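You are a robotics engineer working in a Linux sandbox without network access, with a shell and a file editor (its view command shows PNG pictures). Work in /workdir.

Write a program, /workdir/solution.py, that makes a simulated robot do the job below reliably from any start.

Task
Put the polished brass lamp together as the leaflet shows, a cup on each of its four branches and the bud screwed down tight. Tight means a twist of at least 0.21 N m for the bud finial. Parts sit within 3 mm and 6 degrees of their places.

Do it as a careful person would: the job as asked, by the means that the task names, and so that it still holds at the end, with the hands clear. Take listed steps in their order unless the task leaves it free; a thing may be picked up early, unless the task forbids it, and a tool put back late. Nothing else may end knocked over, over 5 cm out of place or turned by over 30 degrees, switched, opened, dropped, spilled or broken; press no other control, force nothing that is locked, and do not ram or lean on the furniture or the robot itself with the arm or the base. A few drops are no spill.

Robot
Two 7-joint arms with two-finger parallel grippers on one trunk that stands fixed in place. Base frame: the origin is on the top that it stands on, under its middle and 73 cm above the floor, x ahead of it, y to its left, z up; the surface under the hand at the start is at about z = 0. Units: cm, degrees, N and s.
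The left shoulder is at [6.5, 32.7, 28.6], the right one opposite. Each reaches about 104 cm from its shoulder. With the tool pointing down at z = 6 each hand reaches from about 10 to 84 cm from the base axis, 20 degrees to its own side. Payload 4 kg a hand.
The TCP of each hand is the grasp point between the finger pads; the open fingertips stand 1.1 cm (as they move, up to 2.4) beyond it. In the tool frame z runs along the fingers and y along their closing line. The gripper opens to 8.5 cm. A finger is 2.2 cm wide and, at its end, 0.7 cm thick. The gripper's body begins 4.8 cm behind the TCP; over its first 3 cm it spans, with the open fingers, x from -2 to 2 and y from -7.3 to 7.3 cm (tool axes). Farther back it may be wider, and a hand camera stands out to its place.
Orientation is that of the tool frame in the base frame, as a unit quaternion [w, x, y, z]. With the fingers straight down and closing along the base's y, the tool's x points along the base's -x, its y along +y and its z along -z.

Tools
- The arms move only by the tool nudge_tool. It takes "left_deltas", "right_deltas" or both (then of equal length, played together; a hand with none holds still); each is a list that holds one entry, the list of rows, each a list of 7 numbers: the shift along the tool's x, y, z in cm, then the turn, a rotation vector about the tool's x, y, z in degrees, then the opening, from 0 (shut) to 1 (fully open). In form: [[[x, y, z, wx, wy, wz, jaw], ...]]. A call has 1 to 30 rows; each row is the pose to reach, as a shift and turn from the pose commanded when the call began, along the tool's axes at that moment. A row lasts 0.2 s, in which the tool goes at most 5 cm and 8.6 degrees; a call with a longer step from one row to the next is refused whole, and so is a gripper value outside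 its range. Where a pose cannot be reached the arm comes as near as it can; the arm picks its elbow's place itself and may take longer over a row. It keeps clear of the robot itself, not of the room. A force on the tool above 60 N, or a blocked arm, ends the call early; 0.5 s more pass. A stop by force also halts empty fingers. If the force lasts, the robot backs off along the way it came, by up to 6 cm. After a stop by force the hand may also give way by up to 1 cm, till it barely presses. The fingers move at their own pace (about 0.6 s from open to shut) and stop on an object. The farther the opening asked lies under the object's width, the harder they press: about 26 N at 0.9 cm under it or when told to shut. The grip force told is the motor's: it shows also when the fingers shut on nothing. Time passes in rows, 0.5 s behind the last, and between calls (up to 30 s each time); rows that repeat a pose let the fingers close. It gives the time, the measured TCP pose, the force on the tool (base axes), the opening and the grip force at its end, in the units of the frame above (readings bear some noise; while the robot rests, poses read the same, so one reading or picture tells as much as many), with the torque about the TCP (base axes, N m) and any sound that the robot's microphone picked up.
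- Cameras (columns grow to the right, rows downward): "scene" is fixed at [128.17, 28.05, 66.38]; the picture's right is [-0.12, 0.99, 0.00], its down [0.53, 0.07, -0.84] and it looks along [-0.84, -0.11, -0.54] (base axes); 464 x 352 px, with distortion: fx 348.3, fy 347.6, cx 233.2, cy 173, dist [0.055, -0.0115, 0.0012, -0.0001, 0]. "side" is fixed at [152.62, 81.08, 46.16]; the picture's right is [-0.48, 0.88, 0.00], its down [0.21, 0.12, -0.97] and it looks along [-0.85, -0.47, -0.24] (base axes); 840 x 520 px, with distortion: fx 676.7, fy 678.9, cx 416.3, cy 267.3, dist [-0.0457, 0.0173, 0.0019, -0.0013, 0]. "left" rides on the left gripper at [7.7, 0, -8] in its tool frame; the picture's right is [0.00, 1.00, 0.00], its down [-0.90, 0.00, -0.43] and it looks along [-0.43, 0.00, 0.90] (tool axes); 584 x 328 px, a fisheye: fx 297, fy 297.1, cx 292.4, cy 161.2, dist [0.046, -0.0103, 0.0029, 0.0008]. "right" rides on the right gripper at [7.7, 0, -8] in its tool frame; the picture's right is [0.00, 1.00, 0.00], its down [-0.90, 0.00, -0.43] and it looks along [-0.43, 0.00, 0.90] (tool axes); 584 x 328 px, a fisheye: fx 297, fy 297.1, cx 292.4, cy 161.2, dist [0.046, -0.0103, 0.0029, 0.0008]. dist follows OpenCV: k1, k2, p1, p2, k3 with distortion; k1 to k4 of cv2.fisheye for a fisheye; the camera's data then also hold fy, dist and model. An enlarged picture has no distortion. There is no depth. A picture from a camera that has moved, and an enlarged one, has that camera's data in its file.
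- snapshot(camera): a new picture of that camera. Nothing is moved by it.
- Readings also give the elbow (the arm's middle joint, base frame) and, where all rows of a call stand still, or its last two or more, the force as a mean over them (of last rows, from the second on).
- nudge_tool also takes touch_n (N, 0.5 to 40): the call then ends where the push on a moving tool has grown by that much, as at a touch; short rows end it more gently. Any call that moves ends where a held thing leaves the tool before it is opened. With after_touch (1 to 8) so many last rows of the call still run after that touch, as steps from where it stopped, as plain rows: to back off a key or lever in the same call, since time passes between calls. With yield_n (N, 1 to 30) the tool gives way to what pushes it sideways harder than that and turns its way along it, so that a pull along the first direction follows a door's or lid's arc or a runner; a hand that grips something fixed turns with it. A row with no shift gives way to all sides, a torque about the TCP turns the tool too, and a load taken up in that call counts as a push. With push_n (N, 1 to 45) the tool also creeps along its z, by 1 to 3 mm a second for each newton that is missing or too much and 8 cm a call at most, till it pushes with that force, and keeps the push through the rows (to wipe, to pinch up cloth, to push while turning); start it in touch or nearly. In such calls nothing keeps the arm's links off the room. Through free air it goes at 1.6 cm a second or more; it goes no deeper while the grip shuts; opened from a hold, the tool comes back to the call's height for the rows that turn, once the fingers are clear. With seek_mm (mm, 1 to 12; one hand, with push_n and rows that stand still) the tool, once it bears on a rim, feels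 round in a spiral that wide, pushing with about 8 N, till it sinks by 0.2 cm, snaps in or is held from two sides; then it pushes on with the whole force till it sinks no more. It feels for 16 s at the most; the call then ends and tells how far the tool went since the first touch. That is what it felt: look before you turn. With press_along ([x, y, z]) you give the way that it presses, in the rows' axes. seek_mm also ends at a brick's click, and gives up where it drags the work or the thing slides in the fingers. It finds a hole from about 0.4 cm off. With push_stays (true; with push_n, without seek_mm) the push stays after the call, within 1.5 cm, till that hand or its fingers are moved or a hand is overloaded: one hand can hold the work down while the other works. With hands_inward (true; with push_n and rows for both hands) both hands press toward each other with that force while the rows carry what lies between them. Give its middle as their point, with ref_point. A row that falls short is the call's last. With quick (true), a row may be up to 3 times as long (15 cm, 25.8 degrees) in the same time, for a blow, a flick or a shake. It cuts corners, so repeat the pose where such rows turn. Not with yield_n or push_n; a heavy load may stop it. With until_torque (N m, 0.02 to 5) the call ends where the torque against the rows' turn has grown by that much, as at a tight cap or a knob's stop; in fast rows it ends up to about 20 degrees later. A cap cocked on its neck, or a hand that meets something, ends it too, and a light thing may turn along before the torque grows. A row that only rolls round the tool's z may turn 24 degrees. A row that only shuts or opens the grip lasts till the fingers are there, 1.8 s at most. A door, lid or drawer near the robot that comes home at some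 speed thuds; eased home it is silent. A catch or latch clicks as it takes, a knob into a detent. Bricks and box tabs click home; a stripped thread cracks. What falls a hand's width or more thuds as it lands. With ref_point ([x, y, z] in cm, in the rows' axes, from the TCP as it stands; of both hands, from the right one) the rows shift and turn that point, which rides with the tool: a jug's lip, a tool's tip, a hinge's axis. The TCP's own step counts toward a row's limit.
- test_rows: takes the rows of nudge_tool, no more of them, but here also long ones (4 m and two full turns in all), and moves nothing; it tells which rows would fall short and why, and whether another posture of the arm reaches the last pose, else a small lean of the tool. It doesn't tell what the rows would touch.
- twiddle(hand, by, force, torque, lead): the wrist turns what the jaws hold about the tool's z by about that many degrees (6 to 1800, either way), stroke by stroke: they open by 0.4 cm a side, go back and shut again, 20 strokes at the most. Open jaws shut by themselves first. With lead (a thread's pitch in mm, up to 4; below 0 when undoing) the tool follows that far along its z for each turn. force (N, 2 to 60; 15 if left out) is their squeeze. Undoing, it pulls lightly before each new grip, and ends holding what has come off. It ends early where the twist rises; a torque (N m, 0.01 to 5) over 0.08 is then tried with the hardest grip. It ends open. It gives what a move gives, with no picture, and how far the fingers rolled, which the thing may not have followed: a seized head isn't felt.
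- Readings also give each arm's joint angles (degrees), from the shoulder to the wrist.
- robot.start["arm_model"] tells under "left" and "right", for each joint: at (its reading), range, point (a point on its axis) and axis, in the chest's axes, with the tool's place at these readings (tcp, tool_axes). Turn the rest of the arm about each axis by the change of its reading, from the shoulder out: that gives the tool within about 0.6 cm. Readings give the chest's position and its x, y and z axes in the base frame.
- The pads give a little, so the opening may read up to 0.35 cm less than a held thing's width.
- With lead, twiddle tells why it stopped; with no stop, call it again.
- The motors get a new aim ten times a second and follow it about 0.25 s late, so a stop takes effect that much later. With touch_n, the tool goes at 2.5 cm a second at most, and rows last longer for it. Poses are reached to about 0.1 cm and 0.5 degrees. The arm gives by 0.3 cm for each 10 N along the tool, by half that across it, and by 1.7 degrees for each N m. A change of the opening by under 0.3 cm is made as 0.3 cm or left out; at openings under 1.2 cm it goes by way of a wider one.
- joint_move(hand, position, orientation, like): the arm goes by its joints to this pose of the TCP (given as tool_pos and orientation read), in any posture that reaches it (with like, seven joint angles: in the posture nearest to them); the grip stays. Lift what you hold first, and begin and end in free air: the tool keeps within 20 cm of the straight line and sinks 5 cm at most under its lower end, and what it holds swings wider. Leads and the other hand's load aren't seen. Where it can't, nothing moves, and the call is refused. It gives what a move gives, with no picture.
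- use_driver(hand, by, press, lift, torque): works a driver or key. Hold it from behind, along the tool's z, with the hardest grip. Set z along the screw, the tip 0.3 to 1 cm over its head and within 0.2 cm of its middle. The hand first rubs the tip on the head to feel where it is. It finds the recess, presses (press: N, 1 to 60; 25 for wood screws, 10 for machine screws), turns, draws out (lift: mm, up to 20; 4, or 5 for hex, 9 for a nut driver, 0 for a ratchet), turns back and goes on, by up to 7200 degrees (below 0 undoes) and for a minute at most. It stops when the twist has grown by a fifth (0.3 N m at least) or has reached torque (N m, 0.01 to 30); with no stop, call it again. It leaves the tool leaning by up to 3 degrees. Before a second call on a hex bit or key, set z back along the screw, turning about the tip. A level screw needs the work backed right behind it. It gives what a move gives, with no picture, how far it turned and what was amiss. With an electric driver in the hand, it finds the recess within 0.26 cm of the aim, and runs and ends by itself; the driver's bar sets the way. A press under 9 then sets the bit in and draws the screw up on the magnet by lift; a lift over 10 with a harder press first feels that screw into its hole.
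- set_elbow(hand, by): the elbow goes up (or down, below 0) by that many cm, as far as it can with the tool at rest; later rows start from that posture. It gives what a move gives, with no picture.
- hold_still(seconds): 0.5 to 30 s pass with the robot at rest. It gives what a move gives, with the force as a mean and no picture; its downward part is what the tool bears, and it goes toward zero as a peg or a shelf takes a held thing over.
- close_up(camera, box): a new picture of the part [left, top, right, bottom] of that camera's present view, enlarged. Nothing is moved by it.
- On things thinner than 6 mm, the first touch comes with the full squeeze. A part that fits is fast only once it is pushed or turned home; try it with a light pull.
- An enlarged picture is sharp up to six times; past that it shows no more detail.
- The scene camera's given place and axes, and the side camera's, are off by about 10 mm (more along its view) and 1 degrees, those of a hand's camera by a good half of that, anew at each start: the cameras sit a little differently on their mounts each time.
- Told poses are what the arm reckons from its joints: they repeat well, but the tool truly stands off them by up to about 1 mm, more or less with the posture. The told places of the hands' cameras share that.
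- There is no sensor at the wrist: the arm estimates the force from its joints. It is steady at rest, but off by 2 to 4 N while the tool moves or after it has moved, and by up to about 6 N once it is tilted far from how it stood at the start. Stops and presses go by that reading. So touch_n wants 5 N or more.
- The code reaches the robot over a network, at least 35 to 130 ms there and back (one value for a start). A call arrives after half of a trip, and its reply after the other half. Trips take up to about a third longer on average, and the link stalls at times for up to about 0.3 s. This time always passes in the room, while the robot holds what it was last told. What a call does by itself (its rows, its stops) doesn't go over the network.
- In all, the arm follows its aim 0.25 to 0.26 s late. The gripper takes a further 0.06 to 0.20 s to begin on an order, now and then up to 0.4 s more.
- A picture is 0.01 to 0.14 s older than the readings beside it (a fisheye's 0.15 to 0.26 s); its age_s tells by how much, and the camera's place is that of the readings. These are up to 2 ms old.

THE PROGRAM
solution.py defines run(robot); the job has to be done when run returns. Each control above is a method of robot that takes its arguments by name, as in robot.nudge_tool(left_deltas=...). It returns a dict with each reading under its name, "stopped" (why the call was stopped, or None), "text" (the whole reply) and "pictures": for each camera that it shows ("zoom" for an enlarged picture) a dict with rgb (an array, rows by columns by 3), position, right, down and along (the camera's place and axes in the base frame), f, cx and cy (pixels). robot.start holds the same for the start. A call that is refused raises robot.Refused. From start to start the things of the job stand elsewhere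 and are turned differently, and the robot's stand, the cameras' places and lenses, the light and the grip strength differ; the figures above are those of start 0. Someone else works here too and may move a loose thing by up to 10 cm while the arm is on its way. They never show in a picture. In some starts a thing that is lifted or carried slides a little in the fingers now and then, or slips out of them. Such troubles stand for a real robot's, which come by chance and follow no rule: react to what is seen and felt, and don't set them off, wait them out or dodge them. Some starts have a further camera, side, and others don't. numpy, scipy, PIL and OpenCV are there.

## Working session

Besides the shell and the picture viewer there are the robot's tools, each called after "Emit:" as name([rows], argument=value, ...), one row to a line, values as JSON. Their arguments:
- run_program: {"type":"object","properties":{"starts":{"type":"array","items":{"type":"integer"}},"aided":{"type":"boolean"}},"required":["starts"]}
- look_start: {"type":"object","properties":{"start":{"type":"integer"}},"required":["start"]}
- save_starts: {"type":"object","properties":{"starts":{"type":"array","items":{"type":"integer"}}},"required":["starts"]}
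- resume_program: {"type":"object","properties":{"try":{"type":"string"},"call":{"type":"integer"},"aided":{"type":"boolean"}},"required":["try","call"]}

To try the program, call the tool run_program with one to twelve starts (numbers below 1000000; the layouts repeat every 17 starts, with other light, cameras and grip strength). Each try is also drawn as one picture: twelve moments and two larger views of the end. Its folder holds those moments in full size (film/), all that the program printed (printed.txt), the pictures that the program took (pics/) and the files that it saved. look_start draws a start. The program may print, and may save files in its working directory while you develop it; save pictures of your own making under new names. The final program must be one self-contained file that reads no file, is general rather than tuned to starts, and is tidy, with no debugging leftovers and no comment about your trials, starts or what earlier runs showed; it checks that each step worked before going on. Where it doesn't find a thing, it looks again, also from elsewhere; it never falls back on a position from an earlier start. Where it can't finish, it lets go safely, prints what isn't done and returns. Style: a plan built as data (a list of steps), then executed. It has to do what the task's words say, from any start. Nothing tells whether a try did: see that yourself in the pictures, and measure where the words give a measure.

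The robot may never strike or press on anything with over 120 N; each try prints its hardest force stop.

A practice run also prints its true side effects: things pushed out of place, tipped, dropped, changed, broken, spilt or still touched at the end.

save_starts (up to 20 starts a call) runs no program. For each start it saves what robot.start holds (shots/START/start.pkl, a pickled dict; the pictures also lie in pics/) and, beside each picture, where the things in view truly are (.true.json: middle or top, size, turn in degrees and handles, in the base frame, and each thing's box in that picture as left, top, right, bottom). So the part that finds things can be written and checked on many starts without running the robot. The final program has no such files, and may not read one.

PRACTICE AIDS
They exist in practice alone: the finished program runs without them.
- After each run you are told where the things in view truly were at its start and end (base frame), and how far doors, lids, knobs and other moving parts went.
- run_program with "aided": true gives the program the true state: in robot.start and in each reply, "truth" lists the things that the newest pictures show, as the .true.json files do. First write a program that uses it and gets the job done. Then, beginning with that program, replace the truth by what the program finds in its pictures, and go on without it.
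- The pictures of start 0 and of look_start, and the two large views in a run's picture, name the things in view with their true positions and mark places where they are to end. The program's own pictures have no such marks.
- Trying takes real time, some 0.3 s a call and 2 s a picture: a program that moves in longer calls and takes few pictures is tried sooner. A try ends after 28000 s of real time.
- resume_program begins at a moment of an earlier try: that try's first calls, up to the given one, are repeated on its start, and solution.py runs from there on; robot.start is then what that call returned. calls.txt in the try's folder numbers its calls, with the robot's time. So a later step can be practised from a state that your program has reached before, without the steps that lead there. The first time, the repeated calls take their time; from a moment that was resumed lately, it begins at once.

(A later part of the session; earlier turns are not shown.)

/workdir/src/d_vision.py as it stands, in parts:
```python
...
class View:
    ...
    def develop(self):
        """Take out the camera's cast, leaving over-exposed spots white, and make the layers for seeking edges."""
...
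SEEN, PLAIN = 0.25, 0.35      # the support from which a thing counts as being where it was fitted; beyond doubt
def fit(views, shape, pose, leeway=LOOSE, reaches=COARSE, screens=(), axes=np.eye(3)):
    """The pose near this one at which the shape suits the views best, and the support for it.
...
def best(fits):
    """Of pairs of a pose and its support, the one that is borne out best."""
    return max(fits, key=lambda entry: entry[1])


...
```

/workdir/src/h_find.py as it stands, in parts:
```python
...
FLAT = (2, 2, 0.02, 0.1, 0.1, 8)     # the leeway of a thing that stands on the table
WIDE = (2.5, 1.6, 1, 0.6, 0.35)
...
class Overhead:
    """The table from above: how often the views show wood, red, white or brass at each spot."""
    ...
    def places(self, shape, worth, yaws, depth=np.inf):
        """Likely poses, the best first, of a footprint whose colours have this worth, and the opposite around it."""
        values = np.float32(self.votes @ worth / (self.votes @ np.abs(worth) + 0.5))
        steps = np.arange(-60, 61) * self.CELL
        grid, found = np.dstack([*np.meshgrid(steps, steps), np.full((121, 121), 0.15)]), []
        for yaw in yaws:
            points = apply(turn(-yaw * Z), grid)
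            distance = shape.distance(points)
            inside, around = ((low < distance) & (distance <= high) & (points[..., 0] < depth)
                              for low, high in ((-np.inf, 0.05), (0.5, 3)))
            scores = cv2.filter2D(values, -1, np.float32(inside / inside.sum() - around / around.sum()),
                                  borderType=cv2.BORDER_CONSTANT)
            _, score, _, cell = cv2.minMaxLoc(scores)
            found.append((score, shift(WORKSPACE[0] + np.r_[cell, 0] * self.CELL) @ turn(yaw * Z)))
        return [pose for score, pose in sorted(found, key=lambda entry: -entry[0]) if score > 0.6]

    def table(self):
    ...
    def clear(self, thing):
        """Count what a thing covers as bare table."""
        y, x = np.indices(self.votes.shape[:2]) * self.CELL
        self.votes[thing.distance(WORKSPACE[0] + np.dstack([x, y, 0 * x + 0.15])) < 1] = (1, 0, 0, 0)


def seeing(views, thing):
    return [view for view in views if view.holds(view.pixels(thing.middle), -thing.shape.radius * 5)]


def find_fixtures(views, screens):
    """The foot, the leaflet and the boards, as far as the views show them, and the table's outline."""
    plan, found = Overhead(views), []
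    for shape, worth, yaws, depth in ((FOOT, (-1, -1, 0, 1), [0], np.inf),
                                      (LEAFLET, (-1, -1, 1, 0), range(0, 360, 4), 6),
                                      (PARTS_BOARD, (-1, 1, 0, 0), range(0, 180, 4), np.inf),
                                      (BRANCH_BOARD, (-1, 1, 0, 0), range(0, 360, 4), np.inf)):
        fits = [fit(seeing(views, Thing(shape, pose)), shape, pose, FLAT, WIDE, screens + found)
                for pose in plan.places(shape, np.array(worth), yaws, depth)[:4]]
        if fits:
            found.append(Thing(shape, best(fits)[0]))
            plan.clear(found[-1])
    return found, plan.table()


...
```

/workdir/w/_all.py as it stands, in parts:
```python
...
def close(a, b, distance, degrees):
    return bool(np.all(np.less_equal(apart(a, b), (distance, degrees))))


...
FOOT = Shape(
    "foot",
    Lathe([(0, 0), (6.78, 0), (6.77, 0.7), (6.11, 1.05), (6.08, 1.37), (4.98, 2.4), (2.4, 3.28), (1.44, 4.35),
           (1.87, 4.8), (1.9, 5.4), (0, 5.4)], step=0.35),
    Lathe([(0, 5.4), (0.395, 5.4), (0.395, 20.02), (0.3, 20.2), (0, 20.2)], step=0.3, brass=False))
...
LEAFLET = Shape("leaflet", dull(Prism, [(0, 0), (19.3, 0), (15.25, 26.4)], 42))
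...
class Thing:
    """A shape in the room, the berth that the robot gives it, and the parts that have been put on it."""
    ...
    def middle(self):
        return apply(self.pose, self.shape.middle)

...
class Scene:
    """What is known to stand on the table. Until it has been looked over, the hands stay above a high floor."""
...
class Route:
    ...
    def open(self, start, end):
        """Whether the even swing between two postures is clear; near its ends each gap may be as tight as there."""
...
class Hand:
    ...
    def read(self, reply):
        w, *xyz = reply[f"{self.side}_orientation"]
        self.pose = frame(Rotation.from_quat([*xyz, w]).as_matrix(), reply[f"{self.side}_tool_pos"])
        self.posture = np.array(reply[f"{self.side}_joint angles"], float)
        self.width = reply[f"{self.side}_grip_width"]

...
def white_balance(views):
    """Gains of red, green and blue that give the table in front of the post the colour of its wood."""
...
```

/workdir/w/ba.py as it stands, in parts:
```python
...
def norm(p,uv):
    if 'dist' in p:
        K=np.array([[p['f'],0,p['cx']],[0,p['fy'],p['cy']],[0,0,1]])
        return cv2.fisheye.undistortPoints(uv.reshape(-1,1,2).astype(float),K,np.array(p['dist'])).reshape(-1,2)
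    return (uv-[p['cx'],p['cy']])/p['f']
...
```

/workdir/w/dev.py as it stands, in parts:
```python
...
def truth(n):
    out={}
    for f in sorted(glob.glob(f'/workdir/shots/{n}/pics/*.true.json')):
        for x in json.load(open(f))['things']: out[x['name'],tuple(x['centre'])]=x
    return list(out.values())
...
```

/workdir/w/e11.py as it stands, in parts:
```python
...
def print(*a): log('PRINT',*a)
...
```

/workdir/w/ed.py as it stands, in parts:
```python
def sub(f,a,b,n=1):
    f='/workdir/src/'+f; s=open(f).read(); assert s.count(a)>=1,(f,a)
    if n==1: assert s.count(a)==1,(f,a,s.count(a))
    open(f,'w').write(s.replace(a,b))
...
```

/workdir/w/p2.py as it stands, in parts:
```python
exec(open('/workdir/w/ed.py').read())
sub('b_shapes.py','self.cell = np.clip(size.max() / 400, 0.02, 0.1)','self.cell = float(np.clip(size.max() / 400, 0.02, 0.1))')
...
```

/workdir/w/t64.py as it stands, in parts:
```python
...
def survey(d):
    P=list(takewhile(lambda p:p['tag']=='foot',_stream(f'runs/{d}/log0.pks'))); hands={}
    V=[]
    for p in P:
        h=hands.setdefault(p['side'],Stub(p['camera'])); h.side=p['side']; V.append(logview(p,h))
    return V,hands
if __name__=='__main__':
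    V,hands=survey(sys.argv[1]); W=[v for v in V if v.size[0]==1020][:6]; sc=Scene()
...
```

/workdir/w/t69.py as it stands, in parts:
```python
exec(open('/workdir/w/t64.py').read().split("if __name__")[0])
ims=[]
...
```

View /workdir/w/m.png

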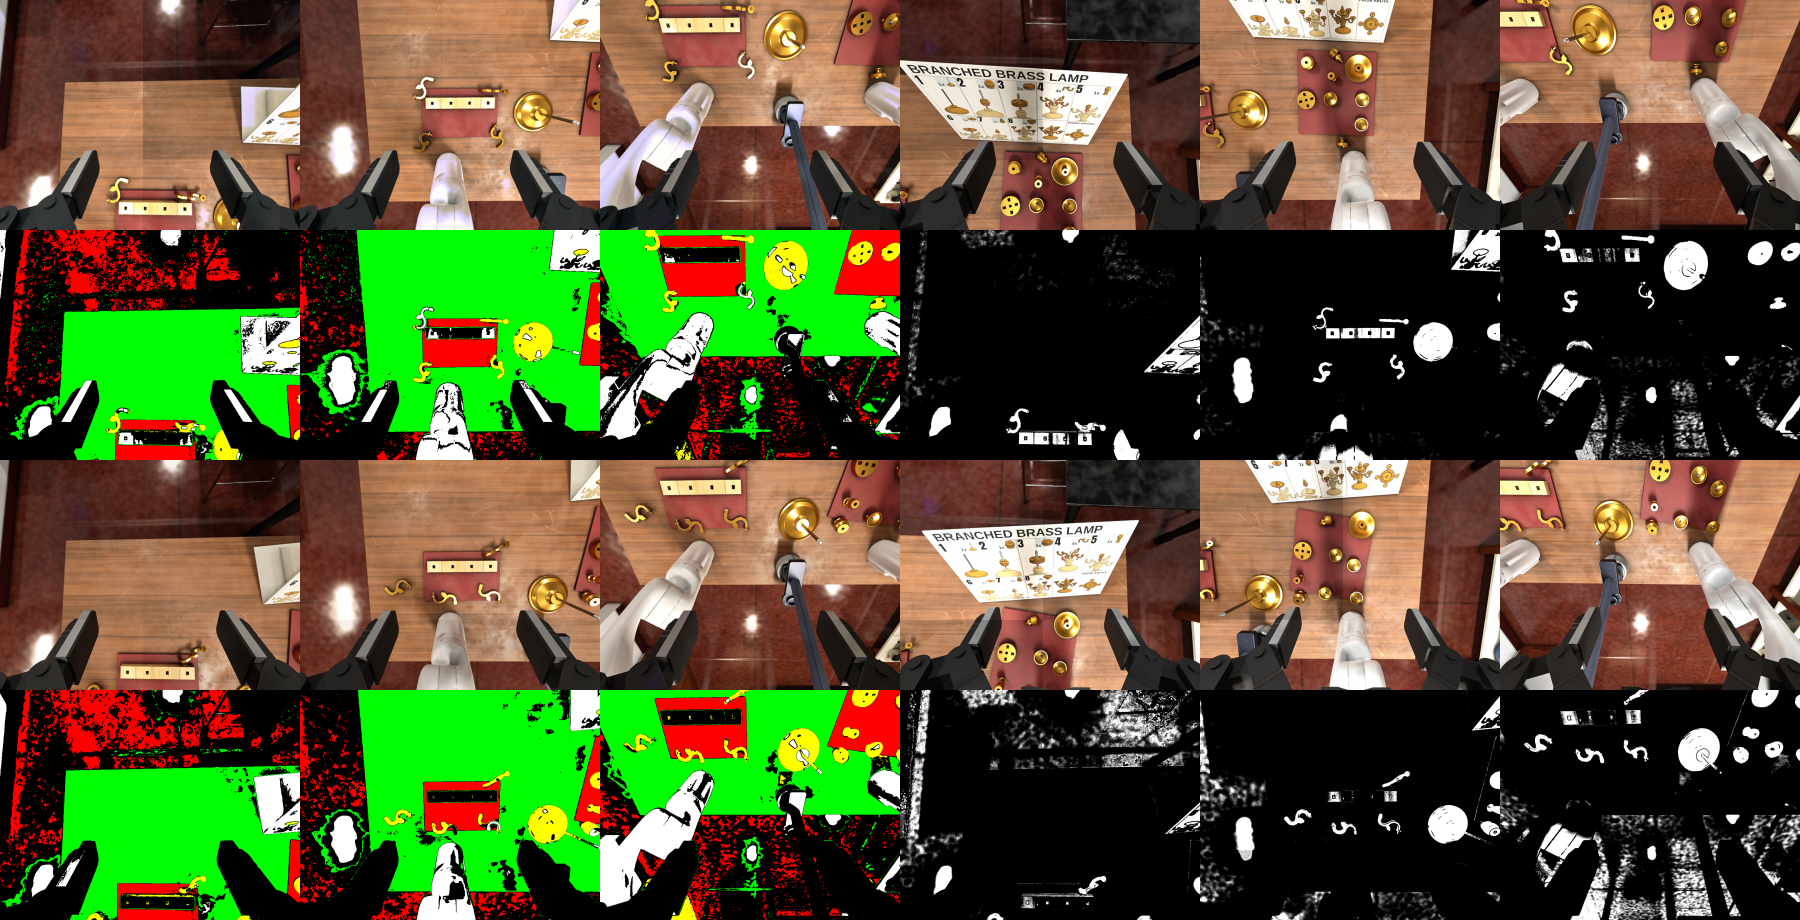

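```bash
cd /workdir && cat w/t63.py; python - <<'E'
s=open('/workdir/w/t64.py').read()
s=s.replace("    return V,hands\n","""    if not os.environ.get('RAW'):
        W=[v for v in V if v.size[0]==1020][:6]
        for h in hands.values(): h.gains=white_balance([v for v in W if v.hand is h])
        for v in V: v.develop()
    return V,hands
""")
open('/workdir/w/t64.py','w').write(s)
E
OMP_NUM_THREADS=1 python w/t64.py 026_start102 | head -20;  OMP_NUM_THREADS=1 python w/t64.py 026_start115; python - <<'E'
import json,glob
for n in (115%17,):
  for f in sorted(glob.glob(f'/workdir/shots/{n}/pics/*scene.true.json')):
    for x in json.load(open(f))['things']:
        if 'board' in x['name'] or 'leaf' in x['name'] or 'mat' in x['name']: print(x)
E
```

```text
exec(open('/workdir/w/dev.py').read())
for d in sorted(glob.glob('runs/02[456]_start*')) if len(sys.argv)<2 else sorted(glob.glob(f'runs/{sys.argv[1]}_start*')):
    if not os.path.exists(d+'/ckpt.pkl'): continue
    try: C=pickle.load(open(d+'/ckpt.pkl','rb'))
    except Exception: continue
    n=int(d.split('start')[1]); st=C[min(C)]; T={x['name']:x for k in (n%17,n%17+17) for x in truth(k)}
    out=[]
    for (name,pose,*_),true in zip(st['things'][:3],('brass lamp leaflet','lamp parts board','branch board')):
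        m=apply(pose,SHAPES[name].middle); out.append('%s %s'%(name,'%.1f'%np.linalg.norm(m[:2]-T[true]['centre'][:2]) if true in T else '?'))
    print(d[5:],n%17,*out,sep=' | ')
foot [32.5 11.  10.1]  yaw 0.0 tilt 0.0 -> [32.4 11.2 10.1]  yaw -0.0 tilt 0.0 0.27 6
leaflet [37.1 58.2 13.2]  yaw 136.0 tilt 0.0 -> [37.1 58.1 13.2]  yaw 136.6 tilt 0.0 0.37 2
leaflet [38.  58.2 13.2]  yaw 132.0 tilt 0.0 -> [37.1 58.1 13.2]  yaw 136.6 tilt 0.0 0.36 2
leaflet [37.1 57.7 13.2]  yaw 140.0 tilt 0.0 -> [37.1 58.1 13.2]  yaw 136.6 tilt 0.0 0.37 2
leaflet [38.1 57.6 13.2]  yaw 128.0 tilt 0.0 -> [37.1 58.1 13.2]  yaw 136.6 tilt 0.0 0.35 2
leaflet [ -7.3 -41.8  13.2]  yaw 144.0 tilt 0.0 -> [ -8.3 -42.6  13.2]  yaw 142.3 tilt 0.0 0.03 3
leaflet [ -7.7 -42.4  13.2]  yaw 148.0 tilt 0.0 -> [ -9.6 -43.1  13.2]  yaw 146.6 tilt 0.0 0.02 3
leaflet [21.4 57.2 13.2]  yaw 44.0 tilt 0.0 -> [21.  57.6 13.2]  yaw 46.7 tilt 0.0 0.21 3
leaflet [-0.7 38.5 13.2]  yaw 100.0 tilt 0.0 -> [ 0.4 38.8 13.2]  yaw 96.2 tilt 0.0 0.04 3
parts board [52.  33.   0.4]  yaw 40.0 tilt 0.0 -> [52.  33.2  0.4]  yaw 41.1 tilt 0.0 0.37 2
parts board [52.  33.   0.4]  yaw 44.0 tilt 0.0 -> [52.  33.2  0.4]  yaw 41.1 tilt 0.0 0.37 2
parts board [52.  33.   0.4]  yaw 36.0 tilt 0.0 -> [52.  33.2  0.4]  yaw 41.1 tilt 0.0 0.37 2
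parts board [52.  33.   0.4]  yaw 48.0 tilt 0.0 -> [52.  33.2  0.4]  yaw 41.1 tilt 0.0 0.37 2
parts board [52.  33.5  0.4]  yaw 132.0 tilt 0.0 -> [52.1 34.6  0.4]  yaw 131.0 tilt 0.0 0.27 2
parts board [52.  33.   0.4]  yaw 136.0 tilt 0.0 -> [52.1 34.6  0.4]  yaw 131.0 tilt 0.0 0.27 2
parts board [52.5 33.5  0.4]  yaw 128.0 tilt 0.0 -> [52.1 34.6  0.4]  yaw 131.0 tilt 0.0 0.27 2
parts board [52.  32.5  0.4]  yaw 32.0 tilt 0.0 -> [52.  33.2  0.4]  yaw 41.1 tilt 0.0 0.37 2
branch board [16.  -9.5  1.3]  yaw -36.0 tilt 0.0 -> [15.7 -9.7  1.3]  yaw -34.1 tilt 0.0 0.22 6
branch board [16.  -9.5  1.3]  yaw 144.0 tilt 0.0 -> [16.  -9.2  1.3]  yaw 145.8 tilt 0.0 0.12 6
branch board [16.  -9.5  1.3]  yaw -32.0 tilt 0.0 -> [15.7 -9.7  1.3]  yaw -34.1 tilt 0.0 0.22 6
foot [37.   5.  10.1]  yaw 0.0 tilt 0.0 -> [36.3  3.9 10.1]  yaw -0.0 tilt 0.1 0.25 4
leaflet [28.6 55.2 13.2]  yaw 136.0 tilt 0.0 -> [28.3 55.3 13.2]  yaw 134.6 tilt 0.1 0.36 3
leaflet [28.5 55.2 13.2]  yaw 132.0 tilt 0.0 -> [28.3 55.3 13.2]  yaw 134.6 tilt 0.1 0.36 3
leaflet [29.1 55.1 13.2]  yaw 128.0 tilt 0.0 -> [28.3 55.3 13.2]  yaw 134.6 tilt 0.1 0.36 3
leaflet [28.6 54.7 13.2]  yaw 140.0 tilt 0.0 -> [28.3 55.3 13.2]  yaw 134.6 tilt 0.1 0.36 3
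leaflet [12.7 42.9 13.2]  yaw 120.0 tilt 0.0 -> [14.6 43.7 13.2]  yaw 121.9 tilt 0.0 0.07 2
leaflet [14.3 55.7 13.2]  yaw 36.0 tilt 0.0 -> [14.5 56.  13.2]  yaw 34.9 tilt 0.0 0.08 2
leaflet [12.6 43.  13.2]  yaw 124.0 tilt 0.0 -> [11.7 42.7 13.2]  yaw 125.5 tilt 0.0 0.06 2
leaflet [14.2 55.6 13.2]  yaw 32.0 tilt 0.0 -> [14.  56.5 13.2]  yaw 34.6 tilt 0.0 0.08 2
parts board [45.  32.5  0.4]  yaw 44.0 tilt 0.0 -> [45.3 32.2  0.4]  yaw 43.2 tilt 0.0 0.45 2
parts board [45.  32.5  0.4]  yaw 40.0 tilt 0.0 -> [45.3 32.2  0.4]  yaw 43.2 tilt 0.0 0.45 2
parts board [45.  32.5  0.4]  yaw 48.0 tilt 0.0 -> [45.3 32.2  0.4]  yaw 43.2 tilt 0.0 0.45 2
parts board [45.5 32.   0.4]  yaw 36.0 tilt 0.0 -> [45.3 32.2  0.4]  yaw 43.2 tilt 0.0 0.45 2
parts board [45.  32.5  0.4]  yaw 52.0 tilt 0.0 -> [45.3 32.2  0.4]  yaw 43.2 tilt 0.0 0.44 2
parts board [45.  32.   0.4]  yaw 128.0 tilt 0.0 -> [45.  32.   0.4]  yaw 126.1 tilt 0.0 0.06 2
parts board [44.5 31.5  0.4]  yaw 132.0 tilt 0.0 -> [45.  32.   0.4]  yaw 126.1 tilt 0.0 0.06 2
parts board [45.  32.   0.4]  yaw 136.0 tilt 0.0 -> [46.7 32.2  0.4]  yaw 133.2 tilt 0.0 0.27 2
branch board [ 12.5 -11.    1.3]  yaw 136.0 tilt 0.0 -> [ 10.5 -12.    1.3]  yaw 134.8 tilt 0.0 0.12 4
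branch board [ 12.5 -11.    1.3]  yaw -44.0 tilt 0.0 -> [ 13.  -10.4   1.3]  yaw -41.6 tilt 0.0 0.13 4
branch board [ 12.5 -11.    1.3]  yaw 132.0 tilt 0.0 -> [ 10.5 -12.    1.3]  yaw 134.9 tilt 0.0 0.12 4
branch board [ 12.5 -11.    1.3]  yaw -48.0 tilt 0.0 -> [ 13.  -10.5   1.3]  yaw -41.6 tilt 0.0 0.13 4
branch board [ 12.5 -11.    1.3]  yaw 140.0 tilt 0.0 -> [ 10.5 -12.    1.3]  yaw 134.9 tilt 0.0 0.12 4
branch board [ 12.5 -11.    1.3]  yaw -40.0 tilt 0.0 -> [ 11.3 -12.8   1.3]  yaw -44.3 tilt 0.0 0.20 4
branch board [ 12.5 -11.    1.3]  yaw 128.0 tilt 0.0 -> [ 10.5 -12.    1.3]  yaw 134.8 tilt 0.0 0.12 4
branch board [ 12.5 -11.    1.3]  yaw -52.0 tilt 0.0 -> [ 12.4 -10.2   1.3]  yaw -45.1 tilt 0.0 0.21 4
{'name': 'lamp parts board', 'centre': [46.4, 33.7, 0.4], 'size': [26.0, 28.0, 0.8], 'yaw': 43.0, 'tilt': 0, 'foot_top_z': [0.0, 0.8], 'box': [218, 188, 349, 295]}
{'name': 'brass lamp leaflet', 'centre': [29.5, 56.6, 13.3], 'size': [42.0, 19.3, 26.5], 'yaw': 45.0, 'tilt': 0, 'foot_top_z': [0.0, 26.5], 'box': [299, 95, 467, 276]}
```

View /workdir/w/m.png

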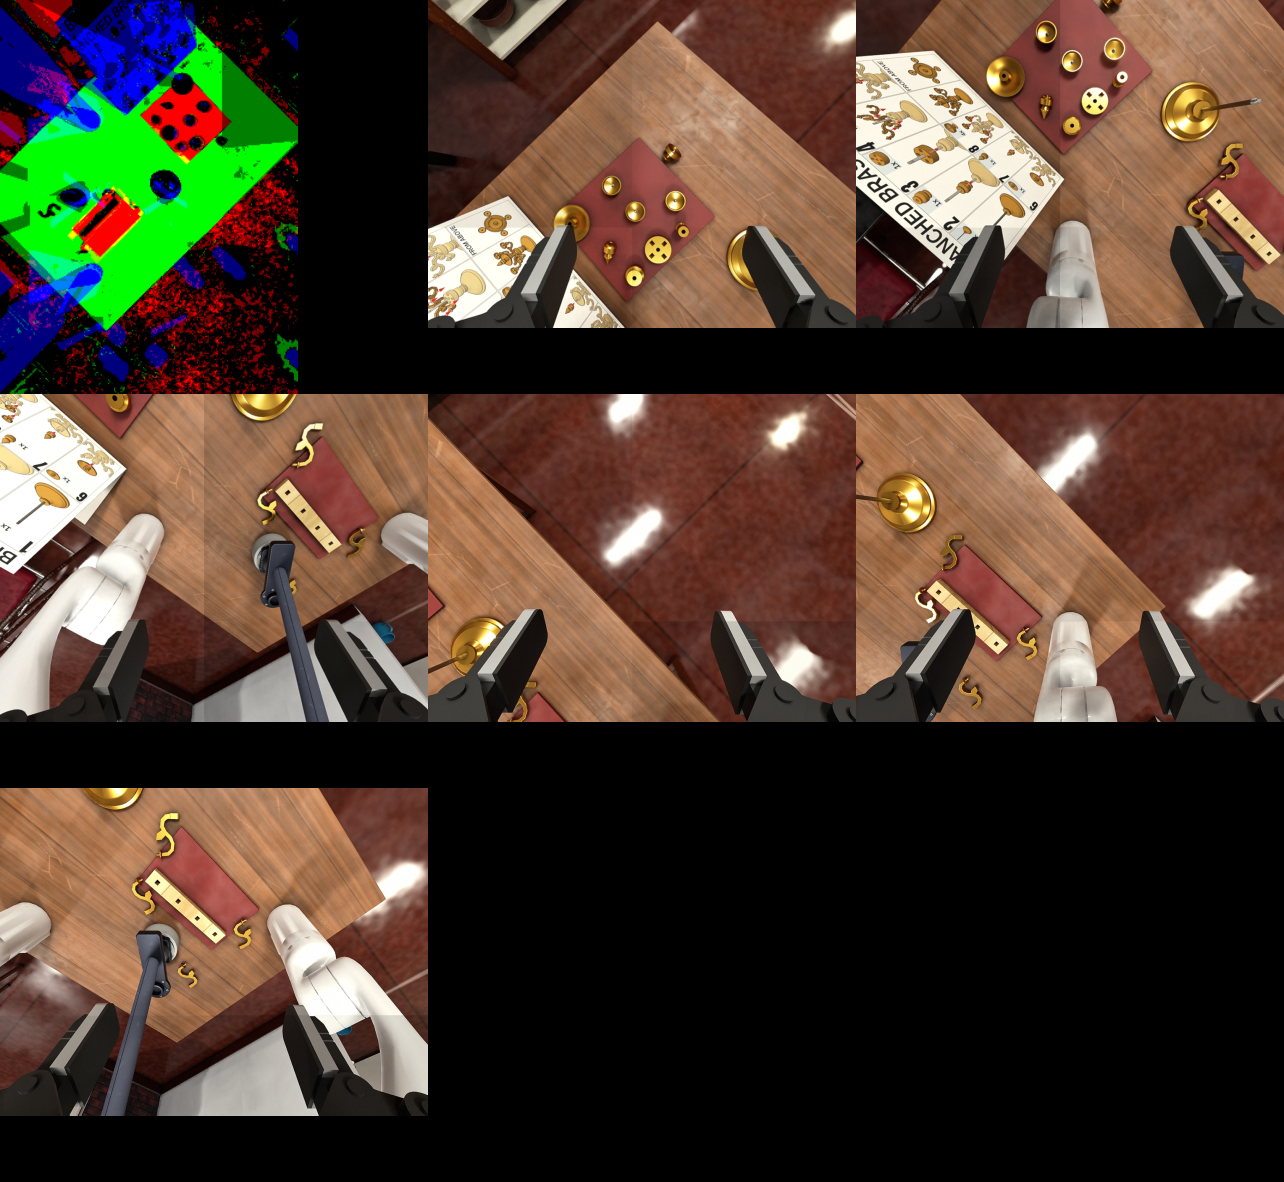

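```bash
cd /workdir && cat > w/p3.py <<'E'
exec(open('/workdir/w/ed.py').read())
sub('h_find.py','''        return [pose for score, pose in sorted(found, key=lambda entry: -entry[0]) if score > 0.6]
''','''        poses = []
        for score, pose in sorted(found, key=lambda entry: -entry[0]):
            if score > 0.6 and not any(close(pose, other, 6, 10) for other in poses):
                poses.append(pose)
        return poses[:7]
''')
sub('h_find.py','''def find_fixtures(views, screens):
    """The foot, the leaflet and the boards, as far as the views show them, and the table's outline."""
''','''def find_fixtures(views, screens, least=0.8 * SEEN):
    """The foot, the leaflet and the boards, as far as they have this support, and the table's outline."""
''')
sub('h_find.py','''                for pose in plan.places(shape, np.array(worth), yaws, depth)[:4]]
        if fits:
''','''                for pose in plan.places(shape, np.array(worth), yaws, depth)]
        log('      fixture', shape.name, np.sort([support for _, support in fits])[::-1].round(2))  #DEV
        if fits and best(fits)[1] > least:
''')
E
python w/p3.py; cat > w/t70.py <<'E'
exec(open('/workdir/w/t64.py').read().split("if __name__")[0])
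LOG=[]
def log(*a): LOG.append(a[2])
for d in sorted(glob.glob(f'runs/{sys.argv[1]}_start*')):
    try: C=pickle.load(open(d+'/ckpt.pkl','rb')); V,hands=survey(d[5:])
    except Exception: continue
    n=int(d.split('start')[1]); st=C[min(C)]; T={x['name']:x for k in (n%17,n%17+17) for x in truth(k)}
    W=[v for v in V if v.size[0]==1020][:6]; row=[]
    for cal in (0,1):
        if cal:
            for s,h in zip(('left','right'),st['hands']): hands[s].mount=h['mount']
        LOG.clear(); t=time.time(); found,_=find_fixtures(W,Scene().stand,0.0); t=time.time()-t
        err=['%.1f'%np.linalg.norm(f.middle[:2]-T[k]['centre'][:2]) if k in T else '?' for f,k in zip(found,('lamp foot','brass lamp leaflet','lamp parts board','branch board'))]
        row.append(' '.join('%.2f'%l[0]+('/%.2f'%next((x for x in l if x<l[0]-.03),0)) for l in LOG)+' err '+' '.join(err))
    print(d[5:].ljust(13),*row,'%.0fs'%t,sep=' | ')
E
(OMP_NUM_THREADS=1 python w/t70.py 025 > w/o1.txt &  OMP_NUM_THREADS=1 python w/t70.py 026 > w/o2.txt; wait); cat w/o1.txt w/o2.txt
```

```text
025_start13   | 0.36/0.00 0.47/0.06 0.45/0.26 0.35/0.17 err 0.8 0.9 0.8 ? | 0.51/0.00 0.40/0.16 0.46/0.05 0.48/0.22 err 0.1 0.2 0.2 ? | 3s
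025_start14   | 0.20/0.00 0.31/0.17 0.34/0.22 0.29/0.17 err 1.4 0.9 0.8 ? | 0.53/0.00 0.32/0.18 0.48/0.29 0.46/0.23 err 0.1 0.2 0.2 ? | 2s
025_start16   | 0.27/0.00 0.38/0.21 0.33/0.22 0.20/0.13 err 0.8 0.9 1.1 1.2 | 0.51/0.00 0.41/0.21 0.43/0.26 0.45/0.22 err 0.2 0.2 0.1 0.2 | 3s
025_start2    | 0.21/0.00 0.26/0.18 0.29/0.23 0.22/0.11 err 0.7 0.6 0.9 ? | 0.54/0.00 0.43/0.24 0.48/0.35 0.48/0.25 err 0.1 0.1 0.1 ? | 3s
025_start24   | 0.30/0.00 0.46/0.15 0.24/0.17 0.28/0.20 err 0.1 0.4 0.2 ? | 0.52/0.00 0.39/0.17 0.41/0.27 0.53/0.27 err 0.1 0.1 0.1 ? | 3s
025_start3    | 0.22/0.00 0.32/0.11 0.28/0.03 0.21/0.11 err 0.7 0.5 0.4 ? | 0.55/0.00 0.41/0.07 0.43/0.34 0.49/0.24 err 0.1 0.1 0.2 ? | 3s
025_start4    | 0.33/0.00 0.38/0.26 0.34/0.22 0.17/0.10 err 0.4 0.5 0.5 ? | 0.44/0.00 0.38/0.24 0.35/0.24 0.46/0.20 err 0.0 0.2 0.2 ? | 3s
025_start8    | 0.30/0.00 0.42/0.28 0.41/0.35 0.17/0.10 err 1.0 0.9 1.0 ? | 0.52/0.00 0.42/0.33 0.39/0.29 0.47/0.25 err 0.1 0.0 0.1 ? | 3s
025_start9    | 0.24/0.00 0.35/0.15 0.16/0.12 0.28/0.22 err 0.4 1.1 0.8 ? | 0.52/0.00 0.36/0.20 0.37/0.28 0.45/0.22 err 0.1 0.2 0.0 ? | 3s
026_start102  | 0.27/0.00 0.37/0.21 0.37/0.27 0.22/0.12 err 0.8 0.8 1.0 ? | 0.42/0.00 0.32/0.22 0.35/0.27 0.39/0.19 err 0.1 0.0 0.1 ? | 3s
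026_start103  | 0.32/0.00 0.45/0.13 0.38/0.25 0.23/0.13 err 0.8 1.1 0.8 ? | 0.54/0.00 0.36/0.15 0.45/0.30 0.50/0.21 err 0.1 0.2 0.0 ? | 3s
026_start104  | 0.40/0.00 0.45/0.24 0.47/0.35 0.29/0.17 err 0.2 0.3 0.3 ? | 0.52/0.00 0.37/0.22 0.47/0.36 0.46/0.23 err 0.1 0.0 0.1 ? | 3s
026_start107  | 0.30/0.00 0.38/0.28 0.21/0.06 0.21/0.14 err 0.4 0.1 1.8 ? | 0.51/0.00 0.43/0.30 0.33/0.24 0.40/0.24 err 0.1 0.3 0.1 ? | 3s
026_start108  | 0.27/0.00 0.38/0.25 0.23/0.17 0.23/0.12 err 0.4 0.7 0.4 ? | 0.41/0.00 0.33/0.16 0.38/0.28 0.47/0.24 err 0.0 0.2 0.2 ? | 3s
026_start109  | 0.31/0.00 0.41/0.15 0.16/0.05 0.34/0.21 err 1.1 1.1 0.8 ? | 0.53/0.00 0.32/0.25 0.39/0.24 0.51/0.27 err 0.0 0.2 0.1 ? | 3s
026_start112  | 0.31/0.00 0.46/0.43 0.31/0.27 0.24/0.14 err 0.5 0.8 0.6 ? | 0.48/0.00 0.39/0.23 0.44/0.35 0.47/0.21 err 0.1 0.2 0.1 ? | 3s
026_start113  | 0.24/0.00 0.44/0.14 0.21/0.15 0.36/0.17 err 0.5 0.7 0.3 0.5 | 0.47/0.00 0.32/0.15 0.36/0.26 0.41/0.21 err 0.1 0.1 0.1 0.1 | 3s
026_start115  | 0.25/0.00 0.36/0.08 0.45/0.27 0.20/0.13 err 1.9 1.8 1.9 ? | 0.53/0.00 0.39/0.17 0.46/0.24 0.45/0.22 err 0.1 0.0 0.1 ? | 3s
```

```bash
cd /workdir && OMP_NUM_THREADS=1 python w/t64.py 026_start112 | grep -E "leaflet|parts"; OMP_NUM_THREADS=1 python w/t64.py 025_start8 | grep -E "leaflet|parts"; grep -n "LEAFLET" -B1 -A8 src/c_parts.py | head -60
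```

```text
leaflet [ 59.6 -44.8  13.2]  yaw 4.0 tilt 0.0 -> [ 59.8 -44.7  13.2]  yaw 2.7 tilt 0.1 0.43 2
leaflet [ 60.1 -50.7  13.2]  yaw 8.0 tilt 0.0 -> [ 60.  -50.1  13.2]  yaw 2.6 tilt 0.1 0.31 2
leaflet [ 70.2 -30.5  13.2]  yaw -80.0 tilt 0.0 -> [ 71.3 -30.6  13.2]  yaw -81.2 tilt 0.0 0.22 1
leaflet [ 60.1 -44.8  13.2]  yaw -8.0 tilt 0.0 -> [ 59.8 -44.7  13.2]  yaw 2.6 tilt 0.1 0.46 2
leaflet [ -8.3 -42.3  13.2]  yaw 144.0 tilt 0.0 -> [ -8.8 -41.7  13.2]  yaw 143.8 tilt 0.0 0.02 3
leaflet [-9.3 42.3 13.2]  yaw -144.0 tilt 0.0 -> [-9.5 43.  13.2]  yaw -141.9 tilt 0.0 0.01 3
leaflet [-7.5 42.7 13.2]  yaw 72.0 tilt 0.0 -> [-8.1 43.8 13.2]  yaw 74.1 tilt 0.0 0.03 3
parts board [ 31.  -44.    0.4]  yaw 92.0 tilt 0.0 -> [ 30.7 -44.4   0.4]  yaw 90.2 tilt 0.0 0.30 3
parts board [ 30.5 -44.5   0.4]  yaw 176.0 tilt 0.0 -> [ 31.6 -45.4   0.4]  yaw -179.8 tilt 0.0 0.26 3
parts board [ 30.5 -44.    0.4]  yaw 80.0 tilt 0.0 -> [ 30.7 -44.4   0.4]  yaw 90.0 tilt 0.0 0.27 3
parts board [ 30.  -45.5   0.4]  yaw 0.0 tilt 0.0 -> [ 29.7 -45.5   0.4]  yaw 0.3 tilt 0.0 0.25 3
parts board [ 30.5 -43.    0.4]  yaw 104.0 tilt 0.0 -> [ 30.7 -44.4   0.4]  yaw 90.3 tilt 0.0 0.31 3
parts board [ 30.5 -44.    0.4]  yaw 164.0 tilt 0.0 -> [ 30.8 -44.6   0.4]  yaw 173.2 tilt 0.0 0.07 3
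parts board [ 31.  -43.5   0.4]  yaw 12.0 tilt 0.0 -> [ 31.6 -45.4   0.4]  yaw 0.3 tilt 0.0 0.26 3
leaflet [ 59.2 -49.5  13.2]  yaw 0.0 tilt 0.0 -> [ 59.5 -49.1  13.2]  yaw -2.3 tilt 0.0 0.41 2
leaflet [ 58.9 -49.5  13.2]  yaw -12.0 tilt 0.0 -> [ 59.5 -49.1  13.2]  yaw -2.4 tilt 0.0 0.42 2
leaflet [ 59.1 -56.2  13.2]  yaw 8.0 tilt 0.0 -> [ 59.3 -58.1  13.2]  yaw -1.9 tilt 0.0 0.25 2
leaflet [-7.4 43.4 13.2]  yaw 68.0 tilt 0.0 -> [-7.4 43.9 13.2]  yaw 70.7 tilt 0.0 0.04 3
leaflet [ 71.3 -37.1  13.2]  yaw -88.0 tilt 0.0 -> [ 71.5 -37.3  13.2]  yaw -89.6 tilt 0.0 0.28 1
leaflet [-9.3 41.8 13.2]  yaw -144.0 tilt 0.0 -> [-9.  42.1 13.2]  yaw -145.1 tilt 0.0 0.01 3
leaflet [ 60.4 -63.   13.2]  yaw 12.0 tilt 0.0 -> [ 60.5 -63.9  13.2]  yaw 9.7 tilt 0.0 0.06 2
parts board [ 30.  -44.5   0.4]  yaw 92.0 tilt 0.0 -> [ 29.7 -44.5   0.4]  yaw 89.9 tilt 0.0 0.41 3
parts board [ 29.5 -45.    0.4]  yaw 176.0 tilt 0.0 -> [ 28.7 -45.5   0.4]  yaw 180.0 tilt 0.0 0.32 3
parts board [ 30.  -45.    0.4]  yaw 4.0 tilt 0.0 -> [ 30.9 -45.4   0.4]  yaw 0.8 tilt 0.0 0.26 3
parts board [ 29.5 -44.5   0.4]  yaw 80.0 tilt 0.0 -> [ 29.7 -44.5   0.4]  yaw 89.9 tilt 0.0 0.40 3
parts board [ 28.5 -44.    0.4]  yaw 164.0 tilt 0.0 -> [ 28.9 -45.2   0.4]  yaw 170.4 tilt 0.0 0.07 3
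parts board [ 30.  -44.    0.4]  yaw 104.0 tilt 0.0 -> [ 29.7 -44.4   0.4]  yaw 90.2 tilt 0.0 0.35 3
parts board [ 29.5 -44.5   0.4]  yaw 16.0 tilt 0.0 -> [ 30.2 -45.3   0.4]  yaw 13.4 tilt 0.0 0.07 3
```

```bash
cd /workdir && sed -i 's/^        return poses\[:7\]$/        DBG([(round(s, 2)) for s, p in sorted(found, key=lambda e: -e[0]) if any(p is q for q in poses[:7])])  #TMP\n        return poses[:7]/' src/h_find.py && cat > w/t71.py <<'E'
exec(open('/workdir/w/t64.py').read().split("if __name__")[0])
SC=[]
def DBG(x): SC.append(x)
def log(*a): pass
for d in sorted(glob.glob(f'runs/{sys.argv[1]}_start*')):
    try: C=pickle.load(open(d+'/ckpt.pkl','rb')); V,hands=survey(d[5:])
    except Exception: continue
    W=[v for v in V if v.size[0]==1020][:6]; plan=Overhead(W); sc=Scene()
    foot=Thing(FOOT,plan.places(FOOT,np.array([-1,-1,0,1]),[0])[0]); plan.clear(foot)
    P=plan.places(LEAFLET,np.array((-1, -1, 1, 0)), range(0, 360, 4), 6)
    F=[fit(seeing(W,Thing(LEAFLET,p)),LEAFLET,p,FLAT,WIDE,sc.stand+[foot]) for p in P]
    print(d[5:].ljust(13),'%.2f'%SC[-2][0],'  '.join('%.2f:%.2f%s'%(s,f[1],'*' if close(f[0],F[0][0],2,3) else ' ') for s,f in zip(SC[-1],F)))
E
(OMP_NUM_THREADS=1 python w/t71.py 025 > w/o1.txt &  OMP_NUM_THREADS=1 python w/t71.py 026 > w/o2.txt; wait); cat w/o1.txt w/o2.txt; sed -i '/#TMP$/d' src/h_find.py
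```

```text
025_start13   1.68 1.25:0.47*  0.91:0.06   0.88:0.01   0.86:0.02   0.80:0.03   0.80:0.06   0.79:0.04 
025_start14   1.62 1.28:0.31*  0.91:0.11   0.86:0.17   0.85:0.07   0.81:0.04   0.80:0.02   0.76:0.02 
025_start16   1.53 1.30:0.38*  0.98:0.36*  0.90:0.38*  0.90:0.02   0.87:0.21   0.84:0.19   0.78:0.01 
025_start2    1.57 1.31:0.26*  1.01:0.17   0.90:0.02   0.87:0.18   0.81:0.06   0.81:0.02   0.76:0.06 
025_start24   1.66 1.33:0.46*  0.88:0.15*  0.84:0.11   0.83:0.07   0.82:0.02   0.82:0.02   0.78:0.15 
025_start3    1.63 1.24:0.32*  0.94:0.03   0.89:0.32*  0.82:0.07   0.82:0.06   0.81:0.08   0.79:0.11 
025_start4    1.72 1.29:0.38*  1.08:0.26   0.86:0.38*  0.84:0.05   0.83:0.12   0.83:0.01   0.82:0.12 
025_start8    1.58 1.25:0.41*  0.95:0.42*  0.84:0.25   0.82:0.04   0.80:0.28   0.75:0.01   0.72:0.06 
025_start9    1.54 1.31:0.35*  0.97:0.12   0.85:0.11   0.82:0.02   0.80:0.15   0.79:0.01   0.78:0.04 
026_start102  1.64 1.22:0.37*  0.93:0.03   0.87:0.21   0.85:0.04   0.85:0.18   0.83:0.04   0.80:0.03 
026_start103  1.63 1.33:0.45*  0.87:0.05   0.84:0.13   0.84:0.03   0.83:0.05   0.82:0.11   0.81:0.02 
026_start104  1.67 1.31:0.45*  1.00:0.20   0.95:0.01   0.87:0.24*  0.84:0.02   0.78:0.02   0.77:0.02 
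026_start107  1.61 1.21:0.38*  1.07:0.28   0.88:0.02   0.86:0.38*  0.83:0.11   0.81:0.02   0.81:0.01 
026_start108  1.62 1.31:0.38*  1.03:0.25*  0.84:0.01   0.84:0.09   0.81:0.04   0.80:0.02   0.79:0.15 
026_start109  1.63 1.32:0.41*  0.88:0.04   0.88:0.41*  0.83:0.09   0.81:0.02   0.81:0.02   0.81:0.15 
026_start112  1.66 1.25:0.43*  1.06:0.31   0.89:0.22   0.87:0.46*  0.85:0.02   0.81:0.01   0.79:0.03 
026_start113  1.64 1.32:0.43*  0.93:0.12   0.92:0.06   0.87:0.44*  0.86:0.14   0.85:0.05   0.79:0.01 
026_start115  1.42 1.25:0.36*  0.90:0.07   0.90:0.08   0.84:0.04   0.82:0.04   0.74:0.02   0.72:0.03 
```

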